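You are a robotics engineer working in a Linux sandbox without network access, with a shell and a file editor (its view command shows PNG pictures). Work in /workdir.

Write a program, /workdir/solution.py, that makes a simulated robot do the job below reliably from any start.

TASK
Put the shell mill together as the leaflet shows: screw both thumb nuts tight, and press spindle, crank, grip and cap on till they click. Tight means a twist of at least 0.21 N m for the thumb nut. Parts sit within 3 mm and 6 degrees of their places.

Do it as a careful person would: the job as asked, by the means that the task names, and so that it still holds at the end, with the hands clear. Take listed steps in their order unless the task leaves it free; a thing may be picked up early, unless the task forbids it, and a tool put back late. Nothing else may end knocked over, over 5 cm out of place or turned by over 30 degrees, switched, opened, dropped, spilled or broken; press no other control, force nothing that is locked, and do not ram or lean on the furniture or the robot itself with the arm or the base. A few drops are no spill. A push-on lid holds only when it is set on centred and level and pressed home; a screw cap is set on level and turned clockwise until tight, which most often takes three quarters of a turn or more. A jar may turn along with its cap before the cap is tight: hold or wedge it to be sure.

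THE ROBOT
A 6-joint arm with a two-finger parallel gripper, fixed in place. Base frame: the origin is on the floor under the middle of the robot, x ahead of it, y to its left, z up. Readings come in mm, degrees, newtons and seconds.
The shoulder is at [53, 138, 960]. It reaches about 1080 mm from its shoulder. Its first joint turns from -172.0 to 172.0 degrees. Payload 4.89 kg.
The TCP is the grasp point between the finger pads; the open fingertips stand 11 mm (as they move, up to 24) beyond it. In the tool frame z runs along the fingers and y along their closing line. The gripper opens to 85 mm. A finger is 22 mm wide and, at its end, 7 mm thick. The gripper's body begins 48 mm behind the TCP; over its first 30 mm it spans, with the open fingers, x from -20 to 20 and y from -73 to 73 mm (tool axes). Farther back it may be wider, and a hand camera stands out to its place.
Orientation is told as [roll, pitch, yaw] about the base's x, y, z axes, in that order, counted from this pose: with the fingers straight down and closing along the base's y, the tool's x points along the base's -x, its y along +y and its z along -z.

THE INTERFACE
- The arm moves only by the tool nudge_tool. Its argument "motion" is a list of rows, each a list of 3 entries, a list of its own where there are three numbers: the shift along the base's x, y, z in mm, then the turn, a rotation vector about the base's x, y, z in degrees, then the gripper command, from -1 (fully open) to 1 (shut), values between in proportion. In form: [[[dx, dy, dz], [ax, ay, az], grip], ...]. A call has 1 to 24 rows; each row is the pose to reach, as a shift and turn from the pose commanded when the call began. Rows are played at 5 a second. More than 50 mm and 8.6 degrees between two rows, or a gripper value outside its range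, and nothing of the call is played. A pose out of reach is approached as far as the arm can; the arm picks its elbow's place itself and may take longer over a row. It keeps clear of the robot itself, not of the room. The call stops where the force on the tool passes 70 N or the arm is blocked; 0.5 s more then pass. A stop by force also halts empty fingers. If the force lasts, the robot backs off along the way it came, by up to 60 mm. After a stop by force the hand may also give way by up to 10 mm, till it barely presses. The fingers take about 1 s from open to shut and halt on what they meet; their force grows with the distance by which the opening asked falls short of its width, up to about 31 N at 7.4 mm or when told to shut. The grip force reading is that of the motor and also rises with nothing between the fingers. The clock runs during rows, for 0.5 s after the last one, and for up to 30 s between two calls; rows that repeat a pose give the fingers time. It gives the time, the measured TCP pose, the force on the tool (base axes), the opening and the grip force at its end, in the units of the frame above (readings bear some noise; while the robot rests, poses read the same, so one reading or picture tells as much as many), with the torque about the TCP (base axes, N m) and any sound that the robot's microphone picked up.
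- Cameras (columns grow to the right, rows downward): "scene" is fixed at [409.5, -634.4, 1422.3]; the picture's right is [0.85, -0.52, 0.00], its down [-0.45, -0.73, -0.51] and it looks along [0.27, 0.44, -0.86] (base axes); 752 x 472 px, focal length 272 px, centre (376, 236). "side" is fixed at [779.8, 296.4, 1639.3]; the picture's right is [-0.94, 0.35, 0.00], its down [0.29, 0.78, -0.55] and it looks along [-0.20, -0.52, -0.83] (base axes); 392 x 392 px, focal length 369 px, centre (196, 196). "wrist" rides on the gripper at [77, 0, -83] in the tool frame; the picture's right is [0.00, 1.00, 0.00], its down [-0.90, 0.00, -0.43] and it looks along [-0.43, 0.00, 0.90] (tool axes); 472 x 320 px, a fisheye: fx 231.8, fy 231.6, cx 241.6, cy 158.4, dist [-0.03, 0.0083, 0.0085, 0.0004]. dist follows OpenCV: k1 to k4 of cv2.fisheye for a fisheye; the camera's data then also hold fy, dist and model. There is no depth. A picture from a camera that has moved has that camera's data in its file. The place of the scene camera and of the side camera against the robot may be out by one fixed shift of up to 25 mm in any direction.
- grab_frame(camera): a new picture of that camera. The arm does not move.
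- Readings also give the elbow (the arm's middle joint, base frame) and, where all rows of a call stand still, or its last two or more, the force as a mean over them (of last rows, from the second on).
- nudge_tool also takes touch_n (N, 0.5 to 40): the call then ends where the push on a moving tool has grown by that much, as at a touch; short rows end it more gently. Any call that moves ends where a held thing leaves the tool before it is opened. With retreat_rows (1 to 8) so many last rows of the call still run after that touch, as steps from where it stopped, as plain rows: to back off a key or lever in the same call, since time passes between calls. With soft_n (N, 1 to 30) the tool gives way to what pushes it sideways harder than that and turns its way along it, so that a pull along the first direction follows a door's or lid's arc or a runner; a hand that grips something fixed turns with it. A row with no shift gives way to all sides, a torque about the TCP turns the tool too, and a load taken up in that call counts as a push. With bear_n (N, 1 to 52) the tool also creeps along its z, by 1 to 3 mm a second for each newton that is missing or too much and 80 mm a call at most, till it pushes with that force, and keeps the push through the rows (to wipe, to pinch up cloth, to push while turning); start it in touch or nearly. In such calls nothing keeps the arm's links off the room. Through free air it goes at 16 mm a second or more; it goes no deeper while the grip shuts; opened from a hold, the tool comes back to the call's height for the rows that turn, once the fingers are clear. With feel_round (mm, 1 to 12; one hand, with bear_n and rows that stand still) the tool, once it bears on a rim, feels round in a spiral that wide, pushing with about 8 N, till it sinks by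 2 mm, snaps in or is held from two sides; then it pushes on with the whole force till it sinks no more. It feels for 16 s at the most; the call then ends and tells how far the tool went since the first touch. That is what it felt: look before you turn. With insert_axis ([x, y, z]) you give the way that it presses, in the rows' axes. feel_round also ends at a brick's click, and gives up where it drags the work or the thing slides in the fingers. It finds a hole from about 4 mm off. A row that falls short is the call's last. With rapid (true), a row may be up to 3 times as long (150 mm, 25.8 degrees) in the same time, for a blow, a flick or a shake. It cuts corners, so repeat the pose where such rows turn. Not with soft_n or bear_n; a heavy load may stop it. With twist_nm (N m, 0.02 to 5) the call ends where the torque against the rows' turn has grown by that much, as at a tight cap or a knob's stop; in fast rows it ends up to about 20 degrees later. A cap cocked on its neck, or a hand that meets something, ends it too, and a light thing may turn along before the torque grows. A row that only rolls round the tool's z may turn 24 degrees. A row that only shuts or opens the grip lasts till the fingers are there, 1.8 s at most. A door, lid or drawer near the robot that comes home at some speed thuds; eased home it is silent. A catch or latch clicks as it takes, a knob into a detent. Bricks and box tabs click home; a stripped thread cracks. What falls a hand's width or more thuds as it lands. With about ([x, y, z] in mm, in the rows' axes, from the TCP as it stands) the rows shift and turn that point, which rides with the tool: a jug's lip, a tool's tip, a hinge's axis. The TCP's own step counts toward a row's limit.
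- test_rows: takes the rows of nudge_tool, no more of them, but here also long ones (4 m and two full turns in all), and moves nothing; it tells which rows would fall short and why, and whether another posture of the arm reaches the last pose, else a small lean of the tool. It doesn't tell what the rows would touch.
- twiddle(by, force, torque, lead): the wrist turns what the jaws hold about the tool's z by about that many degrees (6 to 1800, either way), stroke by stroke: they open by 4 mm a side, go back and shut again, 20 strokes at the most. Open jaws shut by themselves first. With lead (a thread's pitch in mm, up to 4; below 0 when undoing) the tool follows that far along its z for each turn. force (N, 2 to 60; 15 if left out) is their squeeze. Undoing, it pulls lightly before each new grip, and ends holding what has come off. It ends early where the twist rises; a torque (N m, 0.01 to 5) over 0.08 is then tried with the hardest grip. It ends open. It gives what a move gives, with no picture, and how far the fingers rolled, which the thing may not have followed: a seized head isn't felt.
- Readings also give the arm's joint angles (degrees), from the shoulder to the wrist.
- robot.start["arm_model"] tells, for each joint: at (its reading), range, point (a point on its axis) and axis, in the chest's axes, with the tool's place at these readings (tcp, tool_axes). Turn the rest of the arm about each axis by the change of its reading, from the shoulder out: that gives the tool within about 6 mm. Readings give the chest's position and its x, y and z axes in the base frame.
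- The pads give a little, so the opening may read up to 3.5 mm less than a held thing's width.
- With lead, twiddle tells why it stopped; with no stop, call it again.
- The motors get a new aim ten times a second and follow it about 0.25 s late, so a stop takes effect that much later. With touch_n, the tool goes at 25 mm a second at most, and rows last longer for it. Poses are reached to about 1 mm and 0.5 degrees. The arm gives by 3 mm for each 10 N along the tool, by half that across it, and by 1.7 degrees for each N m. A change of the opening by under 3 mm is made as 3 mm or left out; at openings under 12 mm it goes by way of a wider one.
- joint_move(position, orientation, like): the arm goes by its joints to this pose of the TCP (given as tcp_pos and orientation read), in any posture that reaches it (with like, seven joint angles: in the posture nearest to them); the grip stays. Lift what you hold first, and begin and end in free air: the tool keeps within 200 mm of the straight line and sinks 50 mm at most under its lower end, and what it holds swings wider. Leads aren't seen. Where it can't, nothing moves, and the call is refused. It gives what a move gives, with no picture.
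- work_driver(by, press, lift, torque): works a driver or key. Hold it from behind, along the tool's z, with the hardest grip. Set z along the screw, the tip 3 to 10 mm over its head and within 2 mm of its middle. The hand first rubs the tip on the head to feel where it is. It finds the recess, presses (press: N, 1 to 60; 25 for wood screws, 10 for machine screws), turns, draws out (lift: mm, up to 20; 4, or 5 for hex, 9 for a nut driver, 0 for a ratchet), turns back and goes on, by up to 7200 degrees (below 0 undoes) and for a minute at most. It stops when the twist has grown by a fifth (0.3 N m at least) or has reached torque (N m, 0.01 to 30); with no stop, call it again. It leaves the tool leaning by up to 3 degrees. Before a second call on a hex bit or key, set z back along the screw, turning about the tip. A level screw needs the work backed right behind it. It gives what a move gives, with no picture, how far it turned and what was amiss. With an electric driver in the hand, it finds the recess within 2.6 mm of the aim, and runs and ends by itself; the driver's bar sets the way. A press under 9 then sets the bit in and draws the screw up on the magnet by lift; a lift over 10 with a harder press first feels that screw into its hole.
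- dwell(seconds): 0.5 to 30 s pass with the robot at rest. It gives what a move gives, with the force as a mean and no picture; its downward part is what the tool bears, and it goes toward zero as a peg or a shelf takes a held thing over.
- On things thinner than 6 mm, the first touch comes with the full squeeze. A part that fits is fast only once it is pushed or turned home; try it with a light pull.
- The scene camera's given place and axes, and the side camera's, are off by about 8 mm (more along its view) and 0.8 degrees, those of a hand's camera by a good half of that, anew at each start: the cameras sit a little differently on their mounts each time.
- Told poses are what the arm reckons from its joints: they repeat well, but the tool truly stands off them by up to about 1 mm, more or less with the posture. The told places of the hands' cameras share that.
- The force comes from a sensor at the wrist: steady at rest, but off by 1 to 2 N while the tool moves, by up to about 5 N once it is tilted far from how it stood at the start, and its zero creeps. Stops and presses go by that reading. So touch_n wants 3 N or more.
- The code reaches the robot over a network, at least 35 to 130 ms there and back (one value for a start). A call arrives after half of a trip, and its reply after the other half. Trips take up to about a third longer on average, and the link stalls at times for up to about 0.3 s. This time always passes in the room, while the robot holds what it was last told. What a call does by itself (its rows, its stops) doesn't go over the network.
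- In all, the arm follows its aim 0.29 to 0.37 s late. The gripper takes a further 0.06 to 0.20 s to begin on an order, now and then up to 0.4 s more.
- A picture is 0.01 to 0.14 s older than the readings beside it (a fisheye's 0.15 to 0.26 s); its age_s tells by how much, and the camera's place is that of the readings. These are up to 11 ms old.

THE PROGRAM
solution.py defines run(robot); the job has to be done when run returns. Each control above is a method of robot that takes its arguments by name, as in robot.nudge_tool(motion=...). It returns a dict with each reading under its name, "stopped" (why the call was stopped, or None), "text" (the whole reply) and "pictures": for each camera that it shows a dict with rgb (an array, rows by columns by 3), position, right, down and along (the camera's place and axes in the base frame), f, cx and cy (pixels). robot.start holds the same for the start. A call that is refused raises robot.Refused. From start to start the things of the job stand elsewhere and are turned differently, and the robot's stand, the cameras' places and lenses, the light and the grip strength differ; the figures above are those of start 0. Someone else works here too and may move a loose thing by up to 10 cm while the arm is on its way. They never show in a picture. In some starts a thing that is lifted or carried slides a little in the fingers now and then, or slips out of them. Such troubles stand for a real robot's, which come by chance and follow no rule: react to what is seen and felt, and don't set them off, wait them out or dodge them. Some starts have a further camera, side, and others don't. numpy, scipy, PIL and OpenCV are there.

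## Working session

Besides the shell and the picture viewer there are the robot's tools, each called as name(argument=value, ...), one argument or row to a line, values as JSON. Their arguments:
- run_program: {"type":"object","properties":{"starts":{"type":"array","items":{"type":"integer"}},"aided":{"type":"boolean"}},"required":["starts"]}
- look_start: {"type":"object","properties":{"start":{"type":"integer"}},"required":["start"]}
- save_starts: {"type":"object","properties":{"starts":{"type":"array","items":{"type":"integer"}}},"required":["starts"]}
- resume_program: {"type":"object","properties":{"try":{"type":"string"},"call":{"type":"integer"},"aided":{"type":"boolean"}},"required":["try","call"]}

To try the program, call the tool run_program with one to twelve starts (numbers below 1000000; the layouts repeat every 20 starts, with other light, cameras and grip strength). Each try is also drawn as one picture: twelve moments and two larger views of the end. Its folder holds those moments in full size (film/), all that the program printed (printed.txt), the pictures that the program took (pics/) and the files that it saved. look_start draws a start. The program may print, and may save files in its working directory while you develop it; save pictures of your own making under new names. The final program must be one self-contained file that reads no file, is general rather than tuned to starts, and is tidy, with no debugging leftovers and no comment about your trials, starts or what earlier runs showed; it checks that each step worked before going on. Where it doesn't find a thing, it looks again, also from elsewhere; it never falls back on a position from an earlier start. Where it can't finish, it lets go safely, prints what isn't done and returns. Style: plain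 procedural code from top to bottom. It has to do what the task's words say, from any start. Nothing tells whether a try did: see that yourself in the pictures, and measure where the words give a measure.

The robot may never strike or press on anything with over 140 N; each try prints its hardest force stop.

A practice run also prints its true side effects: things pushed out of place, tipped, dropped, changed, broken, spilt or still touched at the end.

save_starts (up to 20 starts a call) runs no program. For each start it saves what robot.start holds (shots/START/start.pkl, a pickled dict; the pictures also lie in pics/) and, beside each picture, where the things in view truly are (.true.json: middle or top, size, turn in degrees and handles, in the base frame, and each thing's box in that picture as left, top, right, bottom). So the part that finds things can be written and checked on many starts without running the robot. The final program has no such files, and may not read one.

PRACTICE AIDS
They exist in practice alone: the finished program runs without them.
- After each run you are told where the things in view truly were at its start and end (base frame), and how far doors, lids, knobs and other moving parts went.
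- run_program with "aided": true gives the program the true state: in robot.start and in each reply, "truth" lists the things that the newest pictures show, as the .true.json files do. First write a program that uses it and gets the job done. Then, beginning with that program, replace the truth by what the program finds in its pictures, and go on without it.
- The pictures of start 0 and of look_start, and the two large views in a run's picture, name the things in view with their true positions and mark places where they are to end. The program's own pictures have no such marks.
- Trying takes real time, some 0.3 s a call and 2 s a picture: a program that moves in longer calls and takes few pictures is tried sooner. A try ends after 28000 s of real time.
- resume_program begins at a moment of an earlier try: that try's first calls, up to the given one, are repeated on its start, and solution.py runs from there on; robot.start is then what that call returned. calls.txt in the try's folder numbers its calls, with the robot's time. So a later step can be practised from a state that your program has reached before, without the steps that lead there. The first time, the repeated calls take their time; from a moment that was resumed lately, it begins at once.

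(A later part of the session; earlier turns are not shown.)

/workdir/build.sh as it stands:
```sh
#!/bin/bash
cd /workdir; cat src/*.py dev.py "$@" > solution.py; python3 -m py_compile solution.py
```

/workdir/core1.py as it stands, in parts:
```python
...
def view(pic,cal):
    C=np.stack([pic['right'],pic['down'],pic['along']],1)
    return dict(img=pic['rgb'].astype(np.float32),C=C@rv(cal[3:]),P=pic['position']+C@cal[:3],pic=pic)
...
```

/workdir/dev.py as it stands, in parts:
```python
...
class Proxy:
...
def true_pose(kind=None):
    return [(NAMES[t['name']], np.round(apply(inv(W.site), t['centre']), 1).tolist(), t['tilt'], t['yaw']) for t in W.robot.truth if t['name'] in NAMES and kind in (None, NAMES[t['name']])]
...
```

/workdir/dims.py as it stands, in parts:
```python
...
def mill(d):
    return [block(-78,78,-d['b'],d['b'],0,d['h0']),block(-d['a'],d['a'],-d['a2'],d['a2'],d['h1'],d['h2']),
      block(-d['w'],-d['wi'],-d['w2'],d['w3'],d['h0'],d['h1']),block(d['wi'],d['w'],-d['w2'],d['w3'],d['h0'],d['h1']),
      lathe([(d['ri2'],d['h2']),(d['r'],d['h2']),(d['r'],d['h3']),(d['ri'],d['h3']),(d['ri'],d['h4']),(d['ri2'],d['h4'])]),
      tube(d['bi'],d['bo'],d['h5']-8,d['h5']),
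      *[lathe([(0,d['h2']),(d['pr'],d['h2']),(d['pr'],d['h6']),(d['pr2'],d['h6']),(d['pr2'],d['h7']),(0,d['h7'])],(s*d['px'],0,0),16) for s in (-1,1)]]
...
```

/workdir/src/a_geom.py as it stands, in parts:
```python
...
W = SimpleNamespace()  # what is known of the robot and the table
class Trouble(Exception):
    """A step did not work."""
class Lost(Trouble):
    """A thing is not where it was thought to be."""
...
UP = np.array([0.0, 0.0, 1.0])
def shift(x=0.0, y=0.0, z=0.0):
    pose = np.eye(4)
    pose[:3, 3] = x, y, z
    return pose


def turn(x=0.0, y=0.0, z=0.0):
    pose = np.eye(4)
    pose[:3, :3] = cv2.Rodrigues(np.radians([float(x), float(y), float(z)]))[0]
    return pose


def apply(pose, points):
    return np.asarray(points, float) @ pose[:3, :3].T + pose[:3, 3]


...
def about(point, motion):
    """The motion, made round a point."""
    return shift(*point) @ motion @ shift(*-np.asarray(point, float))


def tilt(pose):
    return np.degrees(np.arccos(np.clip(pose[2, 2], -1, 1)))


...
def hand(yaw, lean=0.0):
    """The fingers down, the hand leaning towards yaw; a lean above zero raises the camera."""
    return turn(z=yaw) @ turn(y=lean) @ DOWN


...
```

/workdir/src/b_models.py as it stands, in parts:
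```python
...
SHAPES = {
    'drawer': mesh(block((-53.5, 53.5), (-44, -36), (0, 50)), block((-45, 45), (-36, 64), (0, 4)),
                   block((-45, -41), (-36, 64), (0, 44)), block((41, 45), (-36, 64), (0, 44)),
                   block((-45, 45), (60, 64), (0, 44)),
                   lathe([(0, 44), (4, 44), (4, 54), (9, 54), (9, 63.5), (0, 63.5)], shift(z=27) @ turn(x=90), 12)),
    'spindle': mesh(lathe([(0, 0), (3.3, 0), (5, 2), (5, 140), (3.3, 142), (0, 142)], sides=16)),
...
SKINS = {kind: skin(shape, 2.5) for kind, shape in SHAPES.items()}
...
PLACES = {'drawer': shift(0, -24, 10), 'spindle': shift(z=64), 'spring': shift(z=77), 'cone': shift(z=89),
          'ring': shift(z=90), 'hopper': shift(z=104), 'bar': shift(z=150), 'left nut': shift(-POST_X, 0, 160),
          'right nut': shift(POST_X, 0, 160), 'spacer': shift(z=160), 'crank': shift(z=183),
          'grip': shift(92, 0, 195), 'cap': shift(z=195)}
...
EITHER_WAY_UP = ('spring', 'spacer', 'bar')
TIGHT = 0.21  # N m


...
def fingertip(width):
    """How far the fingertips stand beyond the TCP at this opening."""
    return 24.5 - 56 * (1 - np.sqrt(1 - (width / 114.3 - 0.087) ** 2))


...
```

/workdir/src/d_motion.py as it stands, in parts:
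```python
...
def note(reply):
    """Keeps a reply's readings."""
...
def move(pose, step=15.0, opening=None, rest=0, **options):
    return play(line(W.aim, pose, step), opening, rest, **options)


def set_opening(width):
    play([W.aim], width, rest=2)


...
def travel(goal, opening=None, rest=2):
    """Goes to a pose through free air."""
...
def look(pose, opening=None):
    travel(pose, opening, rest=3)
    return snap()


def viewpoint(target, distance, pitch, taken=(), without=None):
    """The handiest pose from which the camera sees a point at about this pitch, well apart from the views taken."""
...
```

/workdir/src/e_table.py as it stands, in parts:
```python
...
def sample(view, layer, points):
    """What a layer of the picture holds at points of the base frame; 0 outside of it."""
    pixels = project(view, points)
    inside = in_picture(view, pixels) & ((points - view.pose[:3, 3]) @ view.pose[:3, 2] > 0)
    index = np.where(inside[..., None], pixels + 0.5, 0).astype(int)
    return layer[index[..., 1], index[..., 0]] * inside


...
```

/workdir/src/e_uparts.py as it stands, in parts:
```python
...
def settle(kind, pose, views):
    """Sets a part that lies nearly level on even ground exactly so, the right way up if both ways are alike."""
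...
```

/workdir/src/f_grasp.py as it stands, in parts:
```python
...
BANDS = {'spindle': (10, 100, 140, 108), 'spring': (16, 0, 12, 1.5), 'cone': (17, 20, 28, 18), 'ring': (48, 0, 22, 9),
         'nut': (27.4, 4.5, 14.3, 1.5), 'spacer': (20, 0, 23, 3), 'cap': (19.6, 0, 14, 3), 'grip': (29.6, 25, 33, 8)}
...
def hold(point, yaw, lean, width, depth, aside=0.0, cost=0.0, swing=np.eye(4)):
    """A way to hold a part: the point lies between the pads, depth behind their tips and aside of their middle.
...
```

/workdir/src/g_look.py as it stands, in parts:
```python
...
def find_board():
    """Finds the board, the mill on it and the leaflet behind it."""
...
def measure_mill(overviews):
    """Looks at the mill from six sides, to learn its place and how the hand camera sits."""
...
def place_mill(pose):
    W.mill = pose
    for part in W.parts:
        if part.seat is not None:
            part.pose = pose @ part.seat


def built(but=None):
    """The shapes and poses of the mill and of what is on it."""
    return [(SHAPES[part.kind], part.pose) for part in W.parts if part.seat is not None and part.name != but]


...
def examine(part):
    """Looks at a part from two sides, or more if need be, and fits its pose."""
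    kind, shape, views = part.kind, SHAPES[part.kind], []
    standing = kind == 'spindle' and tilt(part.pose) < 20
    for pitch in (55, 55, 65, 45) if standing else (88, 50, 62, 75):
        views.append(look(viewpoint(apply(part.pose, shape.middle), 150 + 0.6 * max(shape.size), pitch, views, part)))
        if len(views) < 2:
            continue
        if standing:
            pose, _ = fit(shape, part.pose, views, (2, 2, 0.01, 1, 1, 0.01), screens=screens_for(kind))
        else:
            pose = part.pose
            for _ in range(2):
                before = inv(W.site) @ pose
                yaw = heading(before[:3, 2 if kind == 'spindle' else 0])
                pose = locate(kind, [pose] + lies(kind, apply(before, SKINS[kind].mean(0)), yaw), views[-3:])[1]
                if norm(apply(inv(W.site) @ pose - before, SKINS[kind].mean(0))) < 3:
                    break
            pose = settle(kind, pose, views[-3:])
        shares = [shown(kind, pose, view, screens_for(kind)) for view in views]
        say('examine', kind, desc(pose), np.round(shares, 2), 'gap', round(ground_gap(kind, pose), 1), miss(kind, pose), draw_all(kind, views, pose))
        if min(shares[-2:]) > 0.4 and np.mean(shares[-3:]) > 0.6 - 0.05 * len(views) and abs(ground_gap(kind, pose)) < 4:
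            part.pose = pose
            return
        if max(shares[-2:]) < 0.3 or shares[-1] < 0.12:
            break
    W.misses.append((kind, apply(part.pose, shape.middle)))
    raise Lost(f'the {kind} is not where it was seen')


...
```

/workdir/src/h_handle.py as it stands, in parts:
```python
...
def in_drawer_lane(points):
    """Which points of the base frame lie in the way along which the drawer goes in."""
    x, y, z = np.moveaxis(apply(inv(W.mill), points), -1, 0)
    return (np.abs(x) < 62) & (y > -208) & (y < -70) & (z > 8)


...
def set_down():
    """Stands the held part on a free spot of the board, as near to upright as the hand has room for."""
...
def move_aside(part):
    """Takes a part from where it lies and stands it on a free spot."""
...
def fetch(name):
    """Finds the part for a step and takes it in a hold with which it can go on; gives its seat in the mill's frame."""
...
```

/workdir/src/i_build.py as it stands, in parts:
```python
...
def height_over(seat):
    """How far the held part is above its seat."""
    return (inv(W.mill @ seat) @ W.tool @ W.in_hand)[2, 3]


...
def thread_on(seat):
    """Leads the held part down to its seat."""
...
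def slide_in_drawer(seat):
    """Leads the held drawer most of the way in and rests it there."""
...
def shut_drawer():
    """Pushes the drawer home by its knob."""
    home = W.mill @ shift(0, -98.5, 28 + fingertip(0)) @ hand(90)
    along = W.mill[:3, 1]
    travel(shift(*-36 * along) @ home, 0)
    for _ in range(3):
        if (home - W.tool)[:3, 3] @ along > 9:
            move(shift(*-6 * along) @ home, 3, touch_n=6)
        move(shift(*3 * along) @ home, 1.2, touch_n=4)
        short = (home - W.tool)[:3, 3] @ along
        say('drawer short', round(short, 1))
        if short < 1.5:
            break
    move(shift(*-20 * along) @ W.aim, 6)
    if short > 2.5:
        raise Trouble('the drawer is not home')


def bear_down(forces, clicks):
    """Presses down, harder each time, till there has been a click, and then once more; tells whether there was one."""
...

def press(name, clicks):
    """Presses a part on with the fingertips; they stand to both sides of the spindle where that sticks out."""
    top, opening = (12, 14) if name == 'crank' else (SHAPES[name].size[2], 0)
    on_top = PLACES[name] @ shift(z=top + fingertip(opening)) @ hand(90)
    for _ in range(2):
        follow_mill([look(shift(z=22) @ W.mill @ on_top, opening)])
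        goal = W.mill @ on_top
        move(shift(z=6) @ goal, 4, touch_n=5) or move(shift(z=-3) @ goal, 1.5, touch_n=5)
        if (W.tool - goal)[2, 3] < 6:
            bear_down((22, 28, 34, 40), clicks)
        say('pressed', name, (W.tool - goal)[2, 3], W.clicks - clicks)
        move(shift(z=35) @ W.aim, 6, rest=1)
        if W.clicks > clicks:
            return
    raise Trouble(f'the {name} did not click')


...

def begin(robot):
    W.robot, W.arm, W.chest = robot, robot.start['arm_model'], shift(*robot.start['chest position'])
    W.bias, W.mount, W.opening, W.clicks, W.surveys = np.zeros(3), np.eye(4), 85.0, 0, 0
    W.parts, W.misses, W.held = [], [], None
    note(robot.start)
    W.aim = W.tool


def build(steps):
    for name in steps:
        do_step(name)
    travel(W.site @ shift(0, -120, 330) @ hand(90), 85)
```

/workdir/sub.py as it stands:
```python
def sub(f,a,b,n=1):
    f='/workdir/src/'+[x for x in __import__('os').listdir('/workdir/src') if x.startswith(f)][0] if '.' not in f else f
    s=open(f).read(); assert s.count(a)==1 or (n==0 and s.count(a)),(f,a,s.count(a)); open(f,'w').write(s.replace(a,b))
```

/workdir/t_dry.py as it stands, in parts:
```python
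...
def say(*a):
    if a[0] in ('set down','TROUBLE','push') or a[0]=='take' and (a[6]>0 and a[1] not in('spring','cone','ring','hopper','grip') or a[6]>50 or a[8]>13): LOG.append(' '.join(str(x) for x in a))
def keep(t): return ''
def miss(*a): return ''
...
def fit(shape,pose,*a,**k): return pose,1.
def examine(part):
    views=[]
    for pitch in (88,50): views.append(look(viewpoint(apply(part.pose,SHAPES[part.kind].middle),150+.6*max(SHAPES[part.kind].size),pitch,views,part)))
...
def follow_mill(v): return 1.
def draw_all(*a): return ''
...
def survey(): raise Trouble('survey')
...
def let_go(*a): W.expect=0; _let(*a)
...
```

View /tmp/a.png

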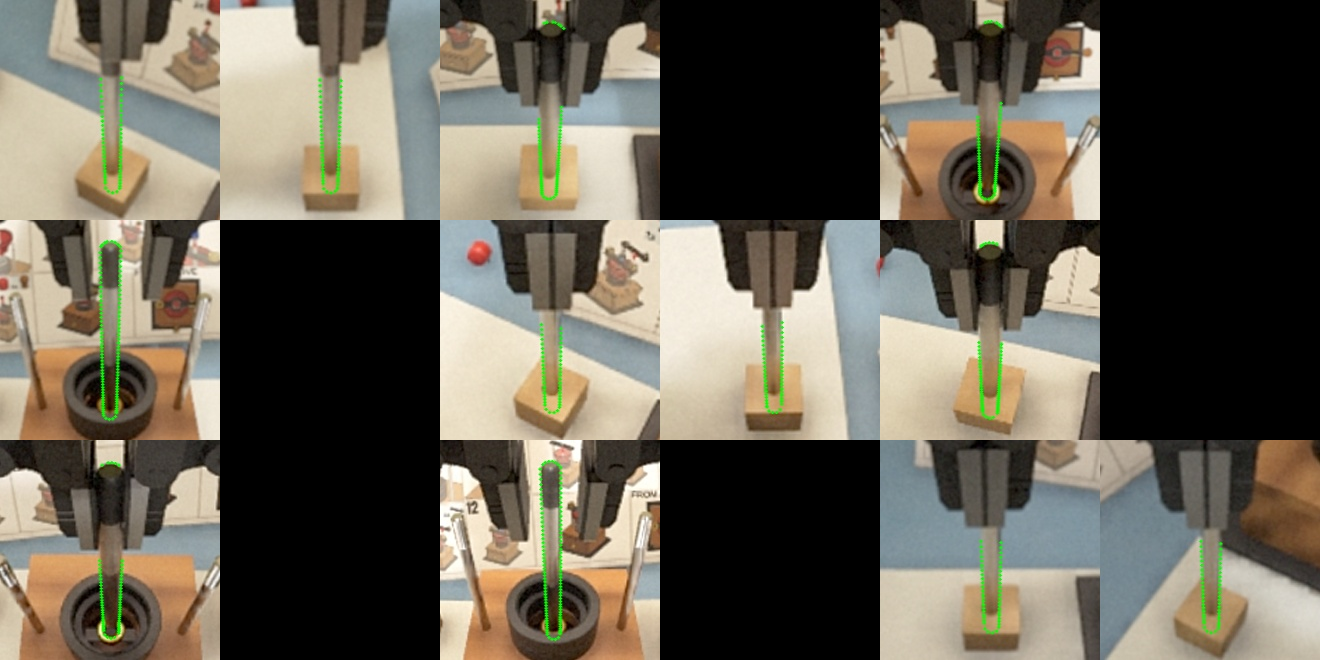

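```bash
cd /workdir && cp -r src /tmp/src_0530 && python3 - <<'E'
from sub import sub
s=open('src/i_build.py').read()
a=s.index('def press(name, clicks):'); b=s.index('def begin(robot):')
new='''def press(part):
    """Presses a part on with the fingertips; they stand to both sides of the spindle where that sticks out."""
    top, opening = (12, 14) if part.kind == 'crank' else (SHAPES[part.kind].size[2], 0)
    on_top = PLACES[part.name] @ shift(z=top + fingertip(opening)) @ hand(90)
    follow_mill([look(shift(z=22) @ W.mill @ on_top, opening)])
    goal = W.mill @ on_top
    move(shift(z=6) @ goal, 4, touch_n=5) or move(shift(z=-3) @ goal, 1.5, touch_n=5)
    if -2 < (W.tool - goal)[2, 3] < 6:
        bear_down((22, 28, 34, 40), part.clicks)
    say('pressed', part.name, (W.tool - goal)[2, 3], W.clicks - part.clicks)
    move(shift(z=35) @ W.aim, 6, rest=1)
    check(part)
    if W.clicks == part.clicks:
        raise Trouble(f'the {part.name} did not click')


def screw(nut, by, torques):
    """Turns a nut on by so many degrees at most, for each torque; tells whether its twist rose to one of them."""
    grasp = hold((0, 0, 9.4), 0 if nut.name == 'left nut' else 180, 0, BANDS['nut'][0], 6.5)
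    follow_mill([look(shift(z=30) @ nut.pose @ grasp.pose, grasp.width + 12)])
    if move(nut.pose @ grasp.pose, 4, rest=1, touch_n=6):
        let_go(grasp.width + 12)
        raise Trouble(f'the fingers do not get round the {nut.name}')
    stopped = None
    for torque in torques:
        left = by
        while left > 30 and not stopped:
            reply = note(W.robot.twiddle(by=min(left, 1800), force=25, torque=torque, lead=LEAD))
            W.aim, W.opening, stopped = W.tool, W.width, reply['stopped']
            left, nut.turned = left - max(reply['fingers rolled'], 90), nut.turned + reply['fingers rolled']
    nut.seat = PLACES[nut.name] @ shift(z=LEAD * max(THREAD - nut.turned, 0) / 360)
    place_mill(W.mill)
    say('screwed', nut.name, nut.turned, stopped, true_pose('nut'), true_pose('bar'))
    let_go(grasp.width + 12)
    return bool(stopped) and nut.turned > THREAD - 500


def tighten(nuts):
    """Draws the nuts tight in turn, so that the bar stays level, till neither gives any more."""
    firm = 0
    for nut in nuts * 5:
        firm = firm + 1 if screw(nut, 540, (2.1 * TIGHT, 1.8 * TIGHT)) else 0
        if firm == 4:
            return
    raise Trouble('the nuts are not tight')


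def named(name):
    return next((part for part in W.parts if part.name == name), None)


def put_on(name):
    """Fetches a part and sets it on the mill."""
    if name == 'drawer':
        for part in list(W.parts):
            if not part.name and part.kind != name and in_drawer_lane(apply(part.pose, SKINS[part.kind])).any():
                examine(part)
                move_aside(part)
    seat = fetch(name)
    part = W.held
    part.clicks, part.turned = W.clicks, 0
    if name == 'drawer':
        slide_in_drawer(seat)
    else:
        thread_on(seat)
    if name == 'spindle' and not bear_down([22] + [30] * 8, part.clicks):
        move(shift(z=40) @ W.aim, 4, rest=1)
        raise Trouble('the spindle did not click')
    say('on', name, round(height_over(seat), 1))
    let_go(W.grasp.width + (6 if name == 'drawer' else 10), 45 if name == 'drawer' else 30)
    part.name, part.seat = name, PLACES[name] @ shift(z=LEAD * THREAD / 360) if part.kind == 'nut' else seat
    place_mill(W.mill)
    return part


def check(part):
    """Looks whether a part sits in its place; one that does not counts as loose again."""
    shape, views = SHAPES[part.kind], []
    for pitch in (60, 75, 50):
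        views.append(look(viewpoint(apply(part.pose, shape.middle), 200, pitch, views, part)))
        follow_mill(views)
        pose, share = fit(shape, part.pose, views, (2, 2, 2, 3, 3, 3), screens=built(but=part.name))
        off, askew = norm(apply(pose - part.pose, shape.middle)), tilt(pose)
        say('check', part.name, round(share, 2), round(off, 1), round(askew, 1), miss(part.kind, part.pose), draw_all('check_' + part.kind, views, pose))
        if share > 0.35 and off < 4 and askew < 7:
            return
    W.parts = [other for other in W.parts if other is not part]
    raise Lost(f'the {part.name} is not in its place')


def recover(trouble):
    """Frees the hand after a step that went wrong, and looks round again if something is lost."""
    say('TROUBLE', repr(trouble))
    if W.held:
        set_opening(0)
        if W.width > 1.5:
            set_down()
        else:
            W.held, trouble = None, Lost('it fell')
    if isinstance(trouble, Lost):
        survey()


def do_step(name):
    """Puts a part on, makes it fast and checks it."""
    part = named(name) or put_on(name)
    if name in ('crank', 'grip', 'cap'):
        press(part)
        return
    if name == 'drawer':
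        shut_drawer()
    elif name == 'left nut':
        screw(part, THREAD - 200 - part.turned, [TIGHT])
    elif name == 'right nut':
        screw(part, THREAD + 300 - part.turned, [TIGHT])
        tighten([named('left nut'), part])
    check(part)


def build(steps):
    """Goes through the steps, striking each off the list once it has worked."""
    troubles = []
    while steps:
        try:
            if troubles:
                recover(troubles[-1])
            do_step(steps[0])
            troubles = []
            say('DONE', steps[0], keep(steps[0].replace(' ', '_')))
            steps.pop(0)
        except (Trouble, W.robot.Refused) as trouble:
            troubles.append(trouble)
            if len(troubles) > 9:
                raise


'''
s=s[:a]+new+s[b:s.index('def build(steps):',b)]
s=s.rstrip()+'\n'
open('src/i_build.py','w').write(s)
sub('i_',"    move(shift(*-20 * along) @ W.aim, 6)\n","    move(shift(*-20 * along) @ W.aim, 6)\n    set_opening(50)\n")
sub('b_',"TIGHT = 0.21  # N m\n","TIGHT = 0.21  # N m; a stroke has to end at about twice that for the nut to keep this twist\nLEAD, THREAD = 1.25, 2150  # a nut's way in one turn, and the degrees from its first touch to its seat\n")
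sub('g_',"""            pose = settle(kind, pose, views[-3:])
""","""            pose = dark_end_up(pose, views) if kind == 'spindle' else settle(kind, pose, views[-3:])
""")
sub('g_','''def examine(part):''','''def dark_end_up(pose, views):
    """The spindle's pose, turned end for end if need be so that its dark end is its upper one."""
    lower, upper = [sum(sample(view, view.image.sum(2), apply(pose, np.outer(heights, UP))).sum() for view in views)
                    for heights in ((6, 10, 14), (128, 132, 136))]
    return pose if upper < lower else pose @ about(SHAPES['spindle'].middle, turn(x=180))


def examine(part):''')
E
cat > main_dev.py <<'E'
def run(robot):
    begin(Proxy(robot))
    steps = list(PLACES)
    try:
        measure_mill(find_board())
        survey(); keep('survey')
        build(steps)
        travel(W.site @ shift(0, -120, 330) @ hand(90), 85)
        print('ALL DONE')
    except Exception as e:
        say('FAILED', traceback.format_exc()); print('FAILED', repr(e), steps[:1])
E
./build.sh main_dev.py; cat t_dry.py both.sh
```

```text
# planning only: no physics, no pictures
import pickle,sys,glob,time,os
exec(''.join(open(f).read() for f in sorted(glob.glob('/workdir/src/*.py'))))
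exec(open('/workdir/dev.py').read())
LOG=[]
def say(*a):
    if a[0] in ('set down','TROUBLE','push') or a[0]=='take' and (a[6]>0 and a[1] not in('spring','cone','ring','hopper','grip') or a[6]>50 or a[8]>13): LOG.append(' '.join(str(x) for x in a))
def keep(t): return ''
def miss(*a): return ''
def play(poses,opening=None,rest=0,**k):
    W.opening=W.opening if opening is None else opening
    W.aim=W.tool=list(poses)[-1]; W.angles=arm_angles([W.aim])[0][0]; W.width=W.opening if W.opening or not W.expect else W.expect; W.force=np.zeros(3); W.rows+=len(poses)+rest+4
    if 'bear_n' in k: W.clicks+=1
def snap(): return SimpleNamespace(tool=W.tool,pose=W.tool@CAMERA)
def fit(shape,pose,*a,**k): return pose,1.
def examine(part):
    views=[]
    for pitch in (88,50): views.append(look(viewpoint(apply(part.pose,SHAPES[part.kind].middle),150+.6*max(SHAPES[part.kind].size),pitch,views,part)))
def seen_in_hand(v): return W.in_hand,1.
def follow_mill(v): return 1.
def draw_all(*a): return ''
def tighten(*a): pass
def survey(): raise Trouble('survey')
_take,_let=take,let_go
def take(p,g,o): W.expect=g.width; _take(p,g,o)
def let_go(*a): W.expect=0; _let(*a)
def recover(t): raise t
if __name__=='__main__':
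  for s in map(int,sys.argv[2:]):
    vars(W).update(pickle.load(open(f'v/world{s}.pkl','rb'))); W.opening=85; W.expect=0; W.clicks=0; W.rows=0; LOG.clear(); t0=time.time()
    play([W.site@shift(300,-50,227)@hand(0)])
    for name in PLACES:
        try: do_step(name)
        except Trouble as t:
            part=min([p for p in W.parts if p.kind==kind_of(name) and not p.name] or W.parts,key=lambda p:tilt(p.pose))
            LOG.append(f'!!! {name}: {t} {desc(part.pose)}'); W.held=None; W.expect=0; part.name,part.seat=name,PLACES[name]; place_mill(W.mill); play([W.site@shift(0,-50,327)@hand(0)])
    print(s,f'{time.time()-t0:.0f}s rows {W.rows}'); print('\n'.join('     '+l for l in LOG if sys.argv[1]=='v' or '!!!' in l),flush=True)
#!/bin/bash
# both.sh script arg : runs layouts 0-9 and 10-19 in parallel
export OMP_NUM_THREADS=1 OPENBLAS_NUM_THREADS=1
python3 "$@" $(seq 0 9) > /tmp/a.txt 2>&1 & python3 "$@" $(seq 10 19) > /tmp/b.txt 2>&1; wait; cat /tmp/a.txt /tmp/b.txt | sed 's/  */ /g'
```

```bash
cd /workdir && python3 - <<'E'
from sub import sub
sub('b_',"TIGHT = 0.21  # N m; a stroke has to end at about twice that for the nut to keep this twist\n","SNUG, TIGHT = [0.27], [0.44, 0.38]  # N m at which a stroke ends; the nut keeps some 0.15 less, and needs 0.21\n")
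sub('i_',"screw(nut, 540, (2.1 * TIGHT, 1.8 * TIGHT))","screw(nut, 540, TIGHT)")
sub('i_',"- part.turned, [TIGHT])","- part.turned, SNUG)",0)
s=open('t_dry.py').read()
s=s.replace("def tighten(*a): pass","def tighten(*a): pass\nclass R:\n    def twiddle(s,**k): return {'fingers rolled':900,'stopped':None}\ndef note(r): return r\ndef true_pose(k): return ''")
s=s.replace("W.opening=85;","W.robot=R(); W.opening=85;")
open('t_dry.py','w').write(s)
E
./build.sh main_dev.py; time ./both.sh t_dry.py x
```

```text
0 24s rows 2947
 !!! crank: the crank did not click [-359.7 18. -10. ] ax [ 0. -0.] tilt 0.0 yaw -20.0
 !!! grip: the grip did not click [-140.8 40.3 0. ] ax [ 0. -0.] tilt 0.0 yaw 0.3
 !!! cap: the cap was not found [ 0. -0. 0.] ax [-0. -0.] tilt 0.0 yaw -0.0
1 36s rows 3218
 !!! crank: the crank did not click [-159. -67. 0.] ax [ 0. -0.] tilt 0.0 yaw 30.0
 !!! grip: the grip did not click [-139.9 39.6 -0. ] ax [ 0. -0.] tilt 0.0 yaw 90.1
 !!! cap: the cap was not found [0. 0. 0.] ax [-0. 0.] tilt 0.0 yaw 0.0
2 26s rows 2936
 !!! crank: the crank did not click [-392.3 67.9 -10. ] ax [-0. 0.] tilt 0.0 yaw 21.7
 !!! grip: the grip did not click [-140.1 39.9 0. ] ax [-0. 0.] tilt 0.0 yaw 90.2
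 !!! cap: the cap was not found [-0. -0. 0.] ax [ 0. -0.] tilt 0.0 yaw 0.0
3 32s rows 3132
 !!! crank: the crank did not click [ -90.1 -115.5 0. ] ax [ 0. -0.] tilt 0.0 yaw 1.7
 !!! grip: the grip did not click [-140.7 40.5 -0. ] ax [ 0. -0.] tilt 0.0 yaw -0.2
 !!! cap: the cap was not found [0. 0. 0.] ax [ 0. -0.] tilt 0.0 yaw 0.0
4 28s rows 3116
 !!! crank: the crank did not click [-369.4 41.9 -10. ] ax [-0. -0.] tilt 0.0 yaw -5.1
 !!! grip: the grip did not click [-140.3 40.7 0. ] ax [-0. -0.] tilt 0.0 yaw 89.8
 !!! cap: the cap was not found [ 0. -0. 0.] ax [-0. 0.] tilt 0.0 yaw 0.0
5 26s rows 2921
 !!! crank: the crank did not click [-294.9 88.7 -0. ] ax [ 0. -0.] tilt 0.0 yaw 4.1
 !!! grip: the grip did not click [-140.1 40.1 0. ] ax [ 0. -0.] tilt 0.0 yaw 90.0
 !!! cap: the cap was not found [0. 0. 0.] ax [0. 0.] tilt 0.0 yaw 0.0
6 22s rows 2930
 !!! crank: the crank did not click [-361.5 56.2 -10. ] ax [-0. -0.] tilt 0.0 yaw -16.1
 !!! grip: the grip did not click [-140.3 39.7 -0. ] ax [-0. -0.] tilt 0.0 yaw 0.8
 !!! cap: the cap was not found [-0. -0. 0.] ax [0. 0.] tilt 0.0 yaw -0.0
7 19s rows 3031
 !!! crank: the crank did not click [-258.8 39.2 0. ] ax [ 0. -0.] tilt 0.0 yaw -2.6
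 !!! grip: the grip did not click [-140.3 40.2 0. ] ax [ 0. -0.] tilt 0.0 yaw 89.8
 !!! cap: the cap was not found [ 0. -0. 0.] ax [ 0. -0.] tilt 0.0 yaw 0.0
8 29s rows 3136
 !!! crank: the crank did not click [-384.6 37.3 -10. ] ax [-0. 0.] tilt 0.0 yaw 1.1
 !!! grip: the grip did not click [-140.4 39.9 0. ] ax [-0. 0.] tilt 0.0 yaw 90.5
 !!! cap: the cap was not found [0. 0. 0.] ax [-0. -0.] tilt 0.0 yaw -0.0
9 14s rows 2693
 !!! crank: the crank did not click [-157.9 -177.5 -0. ] ax [-0. -0.] tilt 0.0 yaw -14.5
 !!! grip: the grip did not click [-140.4 39.8 -0. ] ax [-0. -0.] tilt 0.0 yaw -0.2
 !!! cap: the cap was not found [-0. -0. 0.] ax [-0. -0.] tilt 0.0 yaw -0.0
10 29s rows 2949
 !!! crank: the crank did not click [-143. -131. 0.] ax [ 0. -0.] tilt 0.0 yaw 0.0
 !!! grip: the grip did not click [-139.6 39.8 0. ] ax [ 0. -0.] tilt 0.0 yaw 0.1
 !!! cap: the cap was not found [-0. -0. 0.] ax [0. 0.] tilt 0.0 yaw 0.0
11 22s rows 2748
 !!! crank: the crank did not click [-363.2 56.6 -10. ] ax [ 0. -0.] tilt 0.0 yaw -4.2
 !!! grip: the grip did not click [-140.5 40.2 0. ] ax [ 0. -0.] tilt 0.0 yaw 0.1
 !!! cap: the cap was not found [-0. 0. 0.] ax [0. 0.] tilt 0.0 yaw -0.0
12 19s rows 2662
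 !!! crank: the crank did not click [-283.2 121.2 -10. ] ax [-0. -0.] tilt 0.0 yaw 31.8
 !!! grip: the grip did not click [-140.4 40.4 0. ] ax [-0. -0.] tilt 0.0 yaw 90.1
 !!! cap: the cap was not found [-0. 0. 0.] ax [-0. 0.] tilt 0.0 yaw 0.0
13 26s rows 2963
 !!! crank: the crank did not click [-359.4 -47.3 -10. ] ax [ 0. -0.] tilt 0.0 yaw 19.0
 !!! grip: the grip did not click [-140.5 40.9 0. ] ax [ 0. -0.] tilt 0.0 yaw 0.2
 !!! cap: the cap was not found [-0. 0. 0.] ax [ 0. -0.] tilt 0.0 yaw 0.0
14 20s rows 2889
 !!! crank: the crank did not click [-200.2 -181.3 -0. ] ax [-0. -0.] tilt 0.0 yaw -37.5
 !!! grip: the grip did not click [-140.3 40.6 0. ] ax [-0. -0.] tilt 0.0 yaw 90.0
 !!! cap: the cap was not found [-0. 0. 0.] ax [ 0. -0.] tilt 0.0 yaw -0.0
15 22s rows 2798
 !!! crank: the crank did not click [-235.7 -139.7 0. ] ax [ 0. -0.] tilt 0.0 yaw -7.2
 !!! grip: the grip did not click [-140.7 40.6 0. ] ax [ 0. -0.] tilt 0.0 yaw 89.6
 !!! cap: the cap was not found [ 0. 0. -0.] ax [-0. -0.] tilt 0.0 yaw -0.0
16 26s rows 2971
 !!! crank: the crank did not click [-379.8 106.5 -10. ] ax [-0. -0.] tilt 0.0 yaw -1.5
 !!! grip: the grip did not click [-140. 39.9 0. ] ax [-0. -0.] tilt 0.0 yaw -0.2
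 !!! cap: the cap was not found [-0. -0. 0.] ax [-0. 0.] tilt 0.0 yaw 0.0
17 60s rows 3512
 !!! crank: the crank did not click [-140.3 40.1 0. ] ax [ 0. -0.] tilt 0.0 yaw 89.9
 !!! grip: the grip did not click [0. 0. 0.] ax [-0. 0.] tilt 0.0 yaw -0.0
 !!! cap: the cap could not be turned the right way up [-271. -99. 0.] ax [ 0. -0.] tilt 0.0 yaw -30.0
18 27s rows 3151
 !!! crank: the crank did not click [-361.9 27.2 -10. ] ax [ 0. -0.] tilt 0.0 yaw 27.3
 !!! grip: the grip did not click [-140.1 39.3 -0. ] ax [ 0. -0.] tilt 0.0 yaw -0.0
 !!! cap: the cap was not found [0. 0. 0.] ax [0. 0.] tilt 0.0 yaw -0.0
19 14s rows 2834
 !!! crank: the crank did not click [-392.1 64.5 -10. ] ax [ 0. -0.] tilt 0.0 yaw -2.7
 !!! grip: the grip did not click [-140.3 39.7 0. ] ax [ 0. -0.] tilt 0.0 yaw 90.1
 !!! cap: the cap was not found [-0. 0. 0.] ax [-0. -0.] tilt 0.0 yaw -0.0
real	4m25.752s
user	8m30.925s
sys	0m2.120s
```

```bash
cd /workdir && python3 - <<'E'
from sub import sub
sub('i_',"""    move(shift(z=6) @ goal, 4, touch_n=5) or move(shift(z=-3) @ goal, 1.5, touch_n=5)
    if -2 < (W.tool - goal)[2, 3] < 6:
""","""    touched = move(shift(z=6) @ goal, 4, touch_n=5) or move(shift(z=-6) @ goal, 1.5, touch_n=5)
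    if touched and (W.tool - goal)[2, 3] < 6:
""")
sub('t_dry.py',"if 'bear_n' in k: W.clicks+=1","W.clicks+=1")
E
./build.sh main_dev.py; python3 t_dry.py x 17
```

```text
17 28s rows 3311
```

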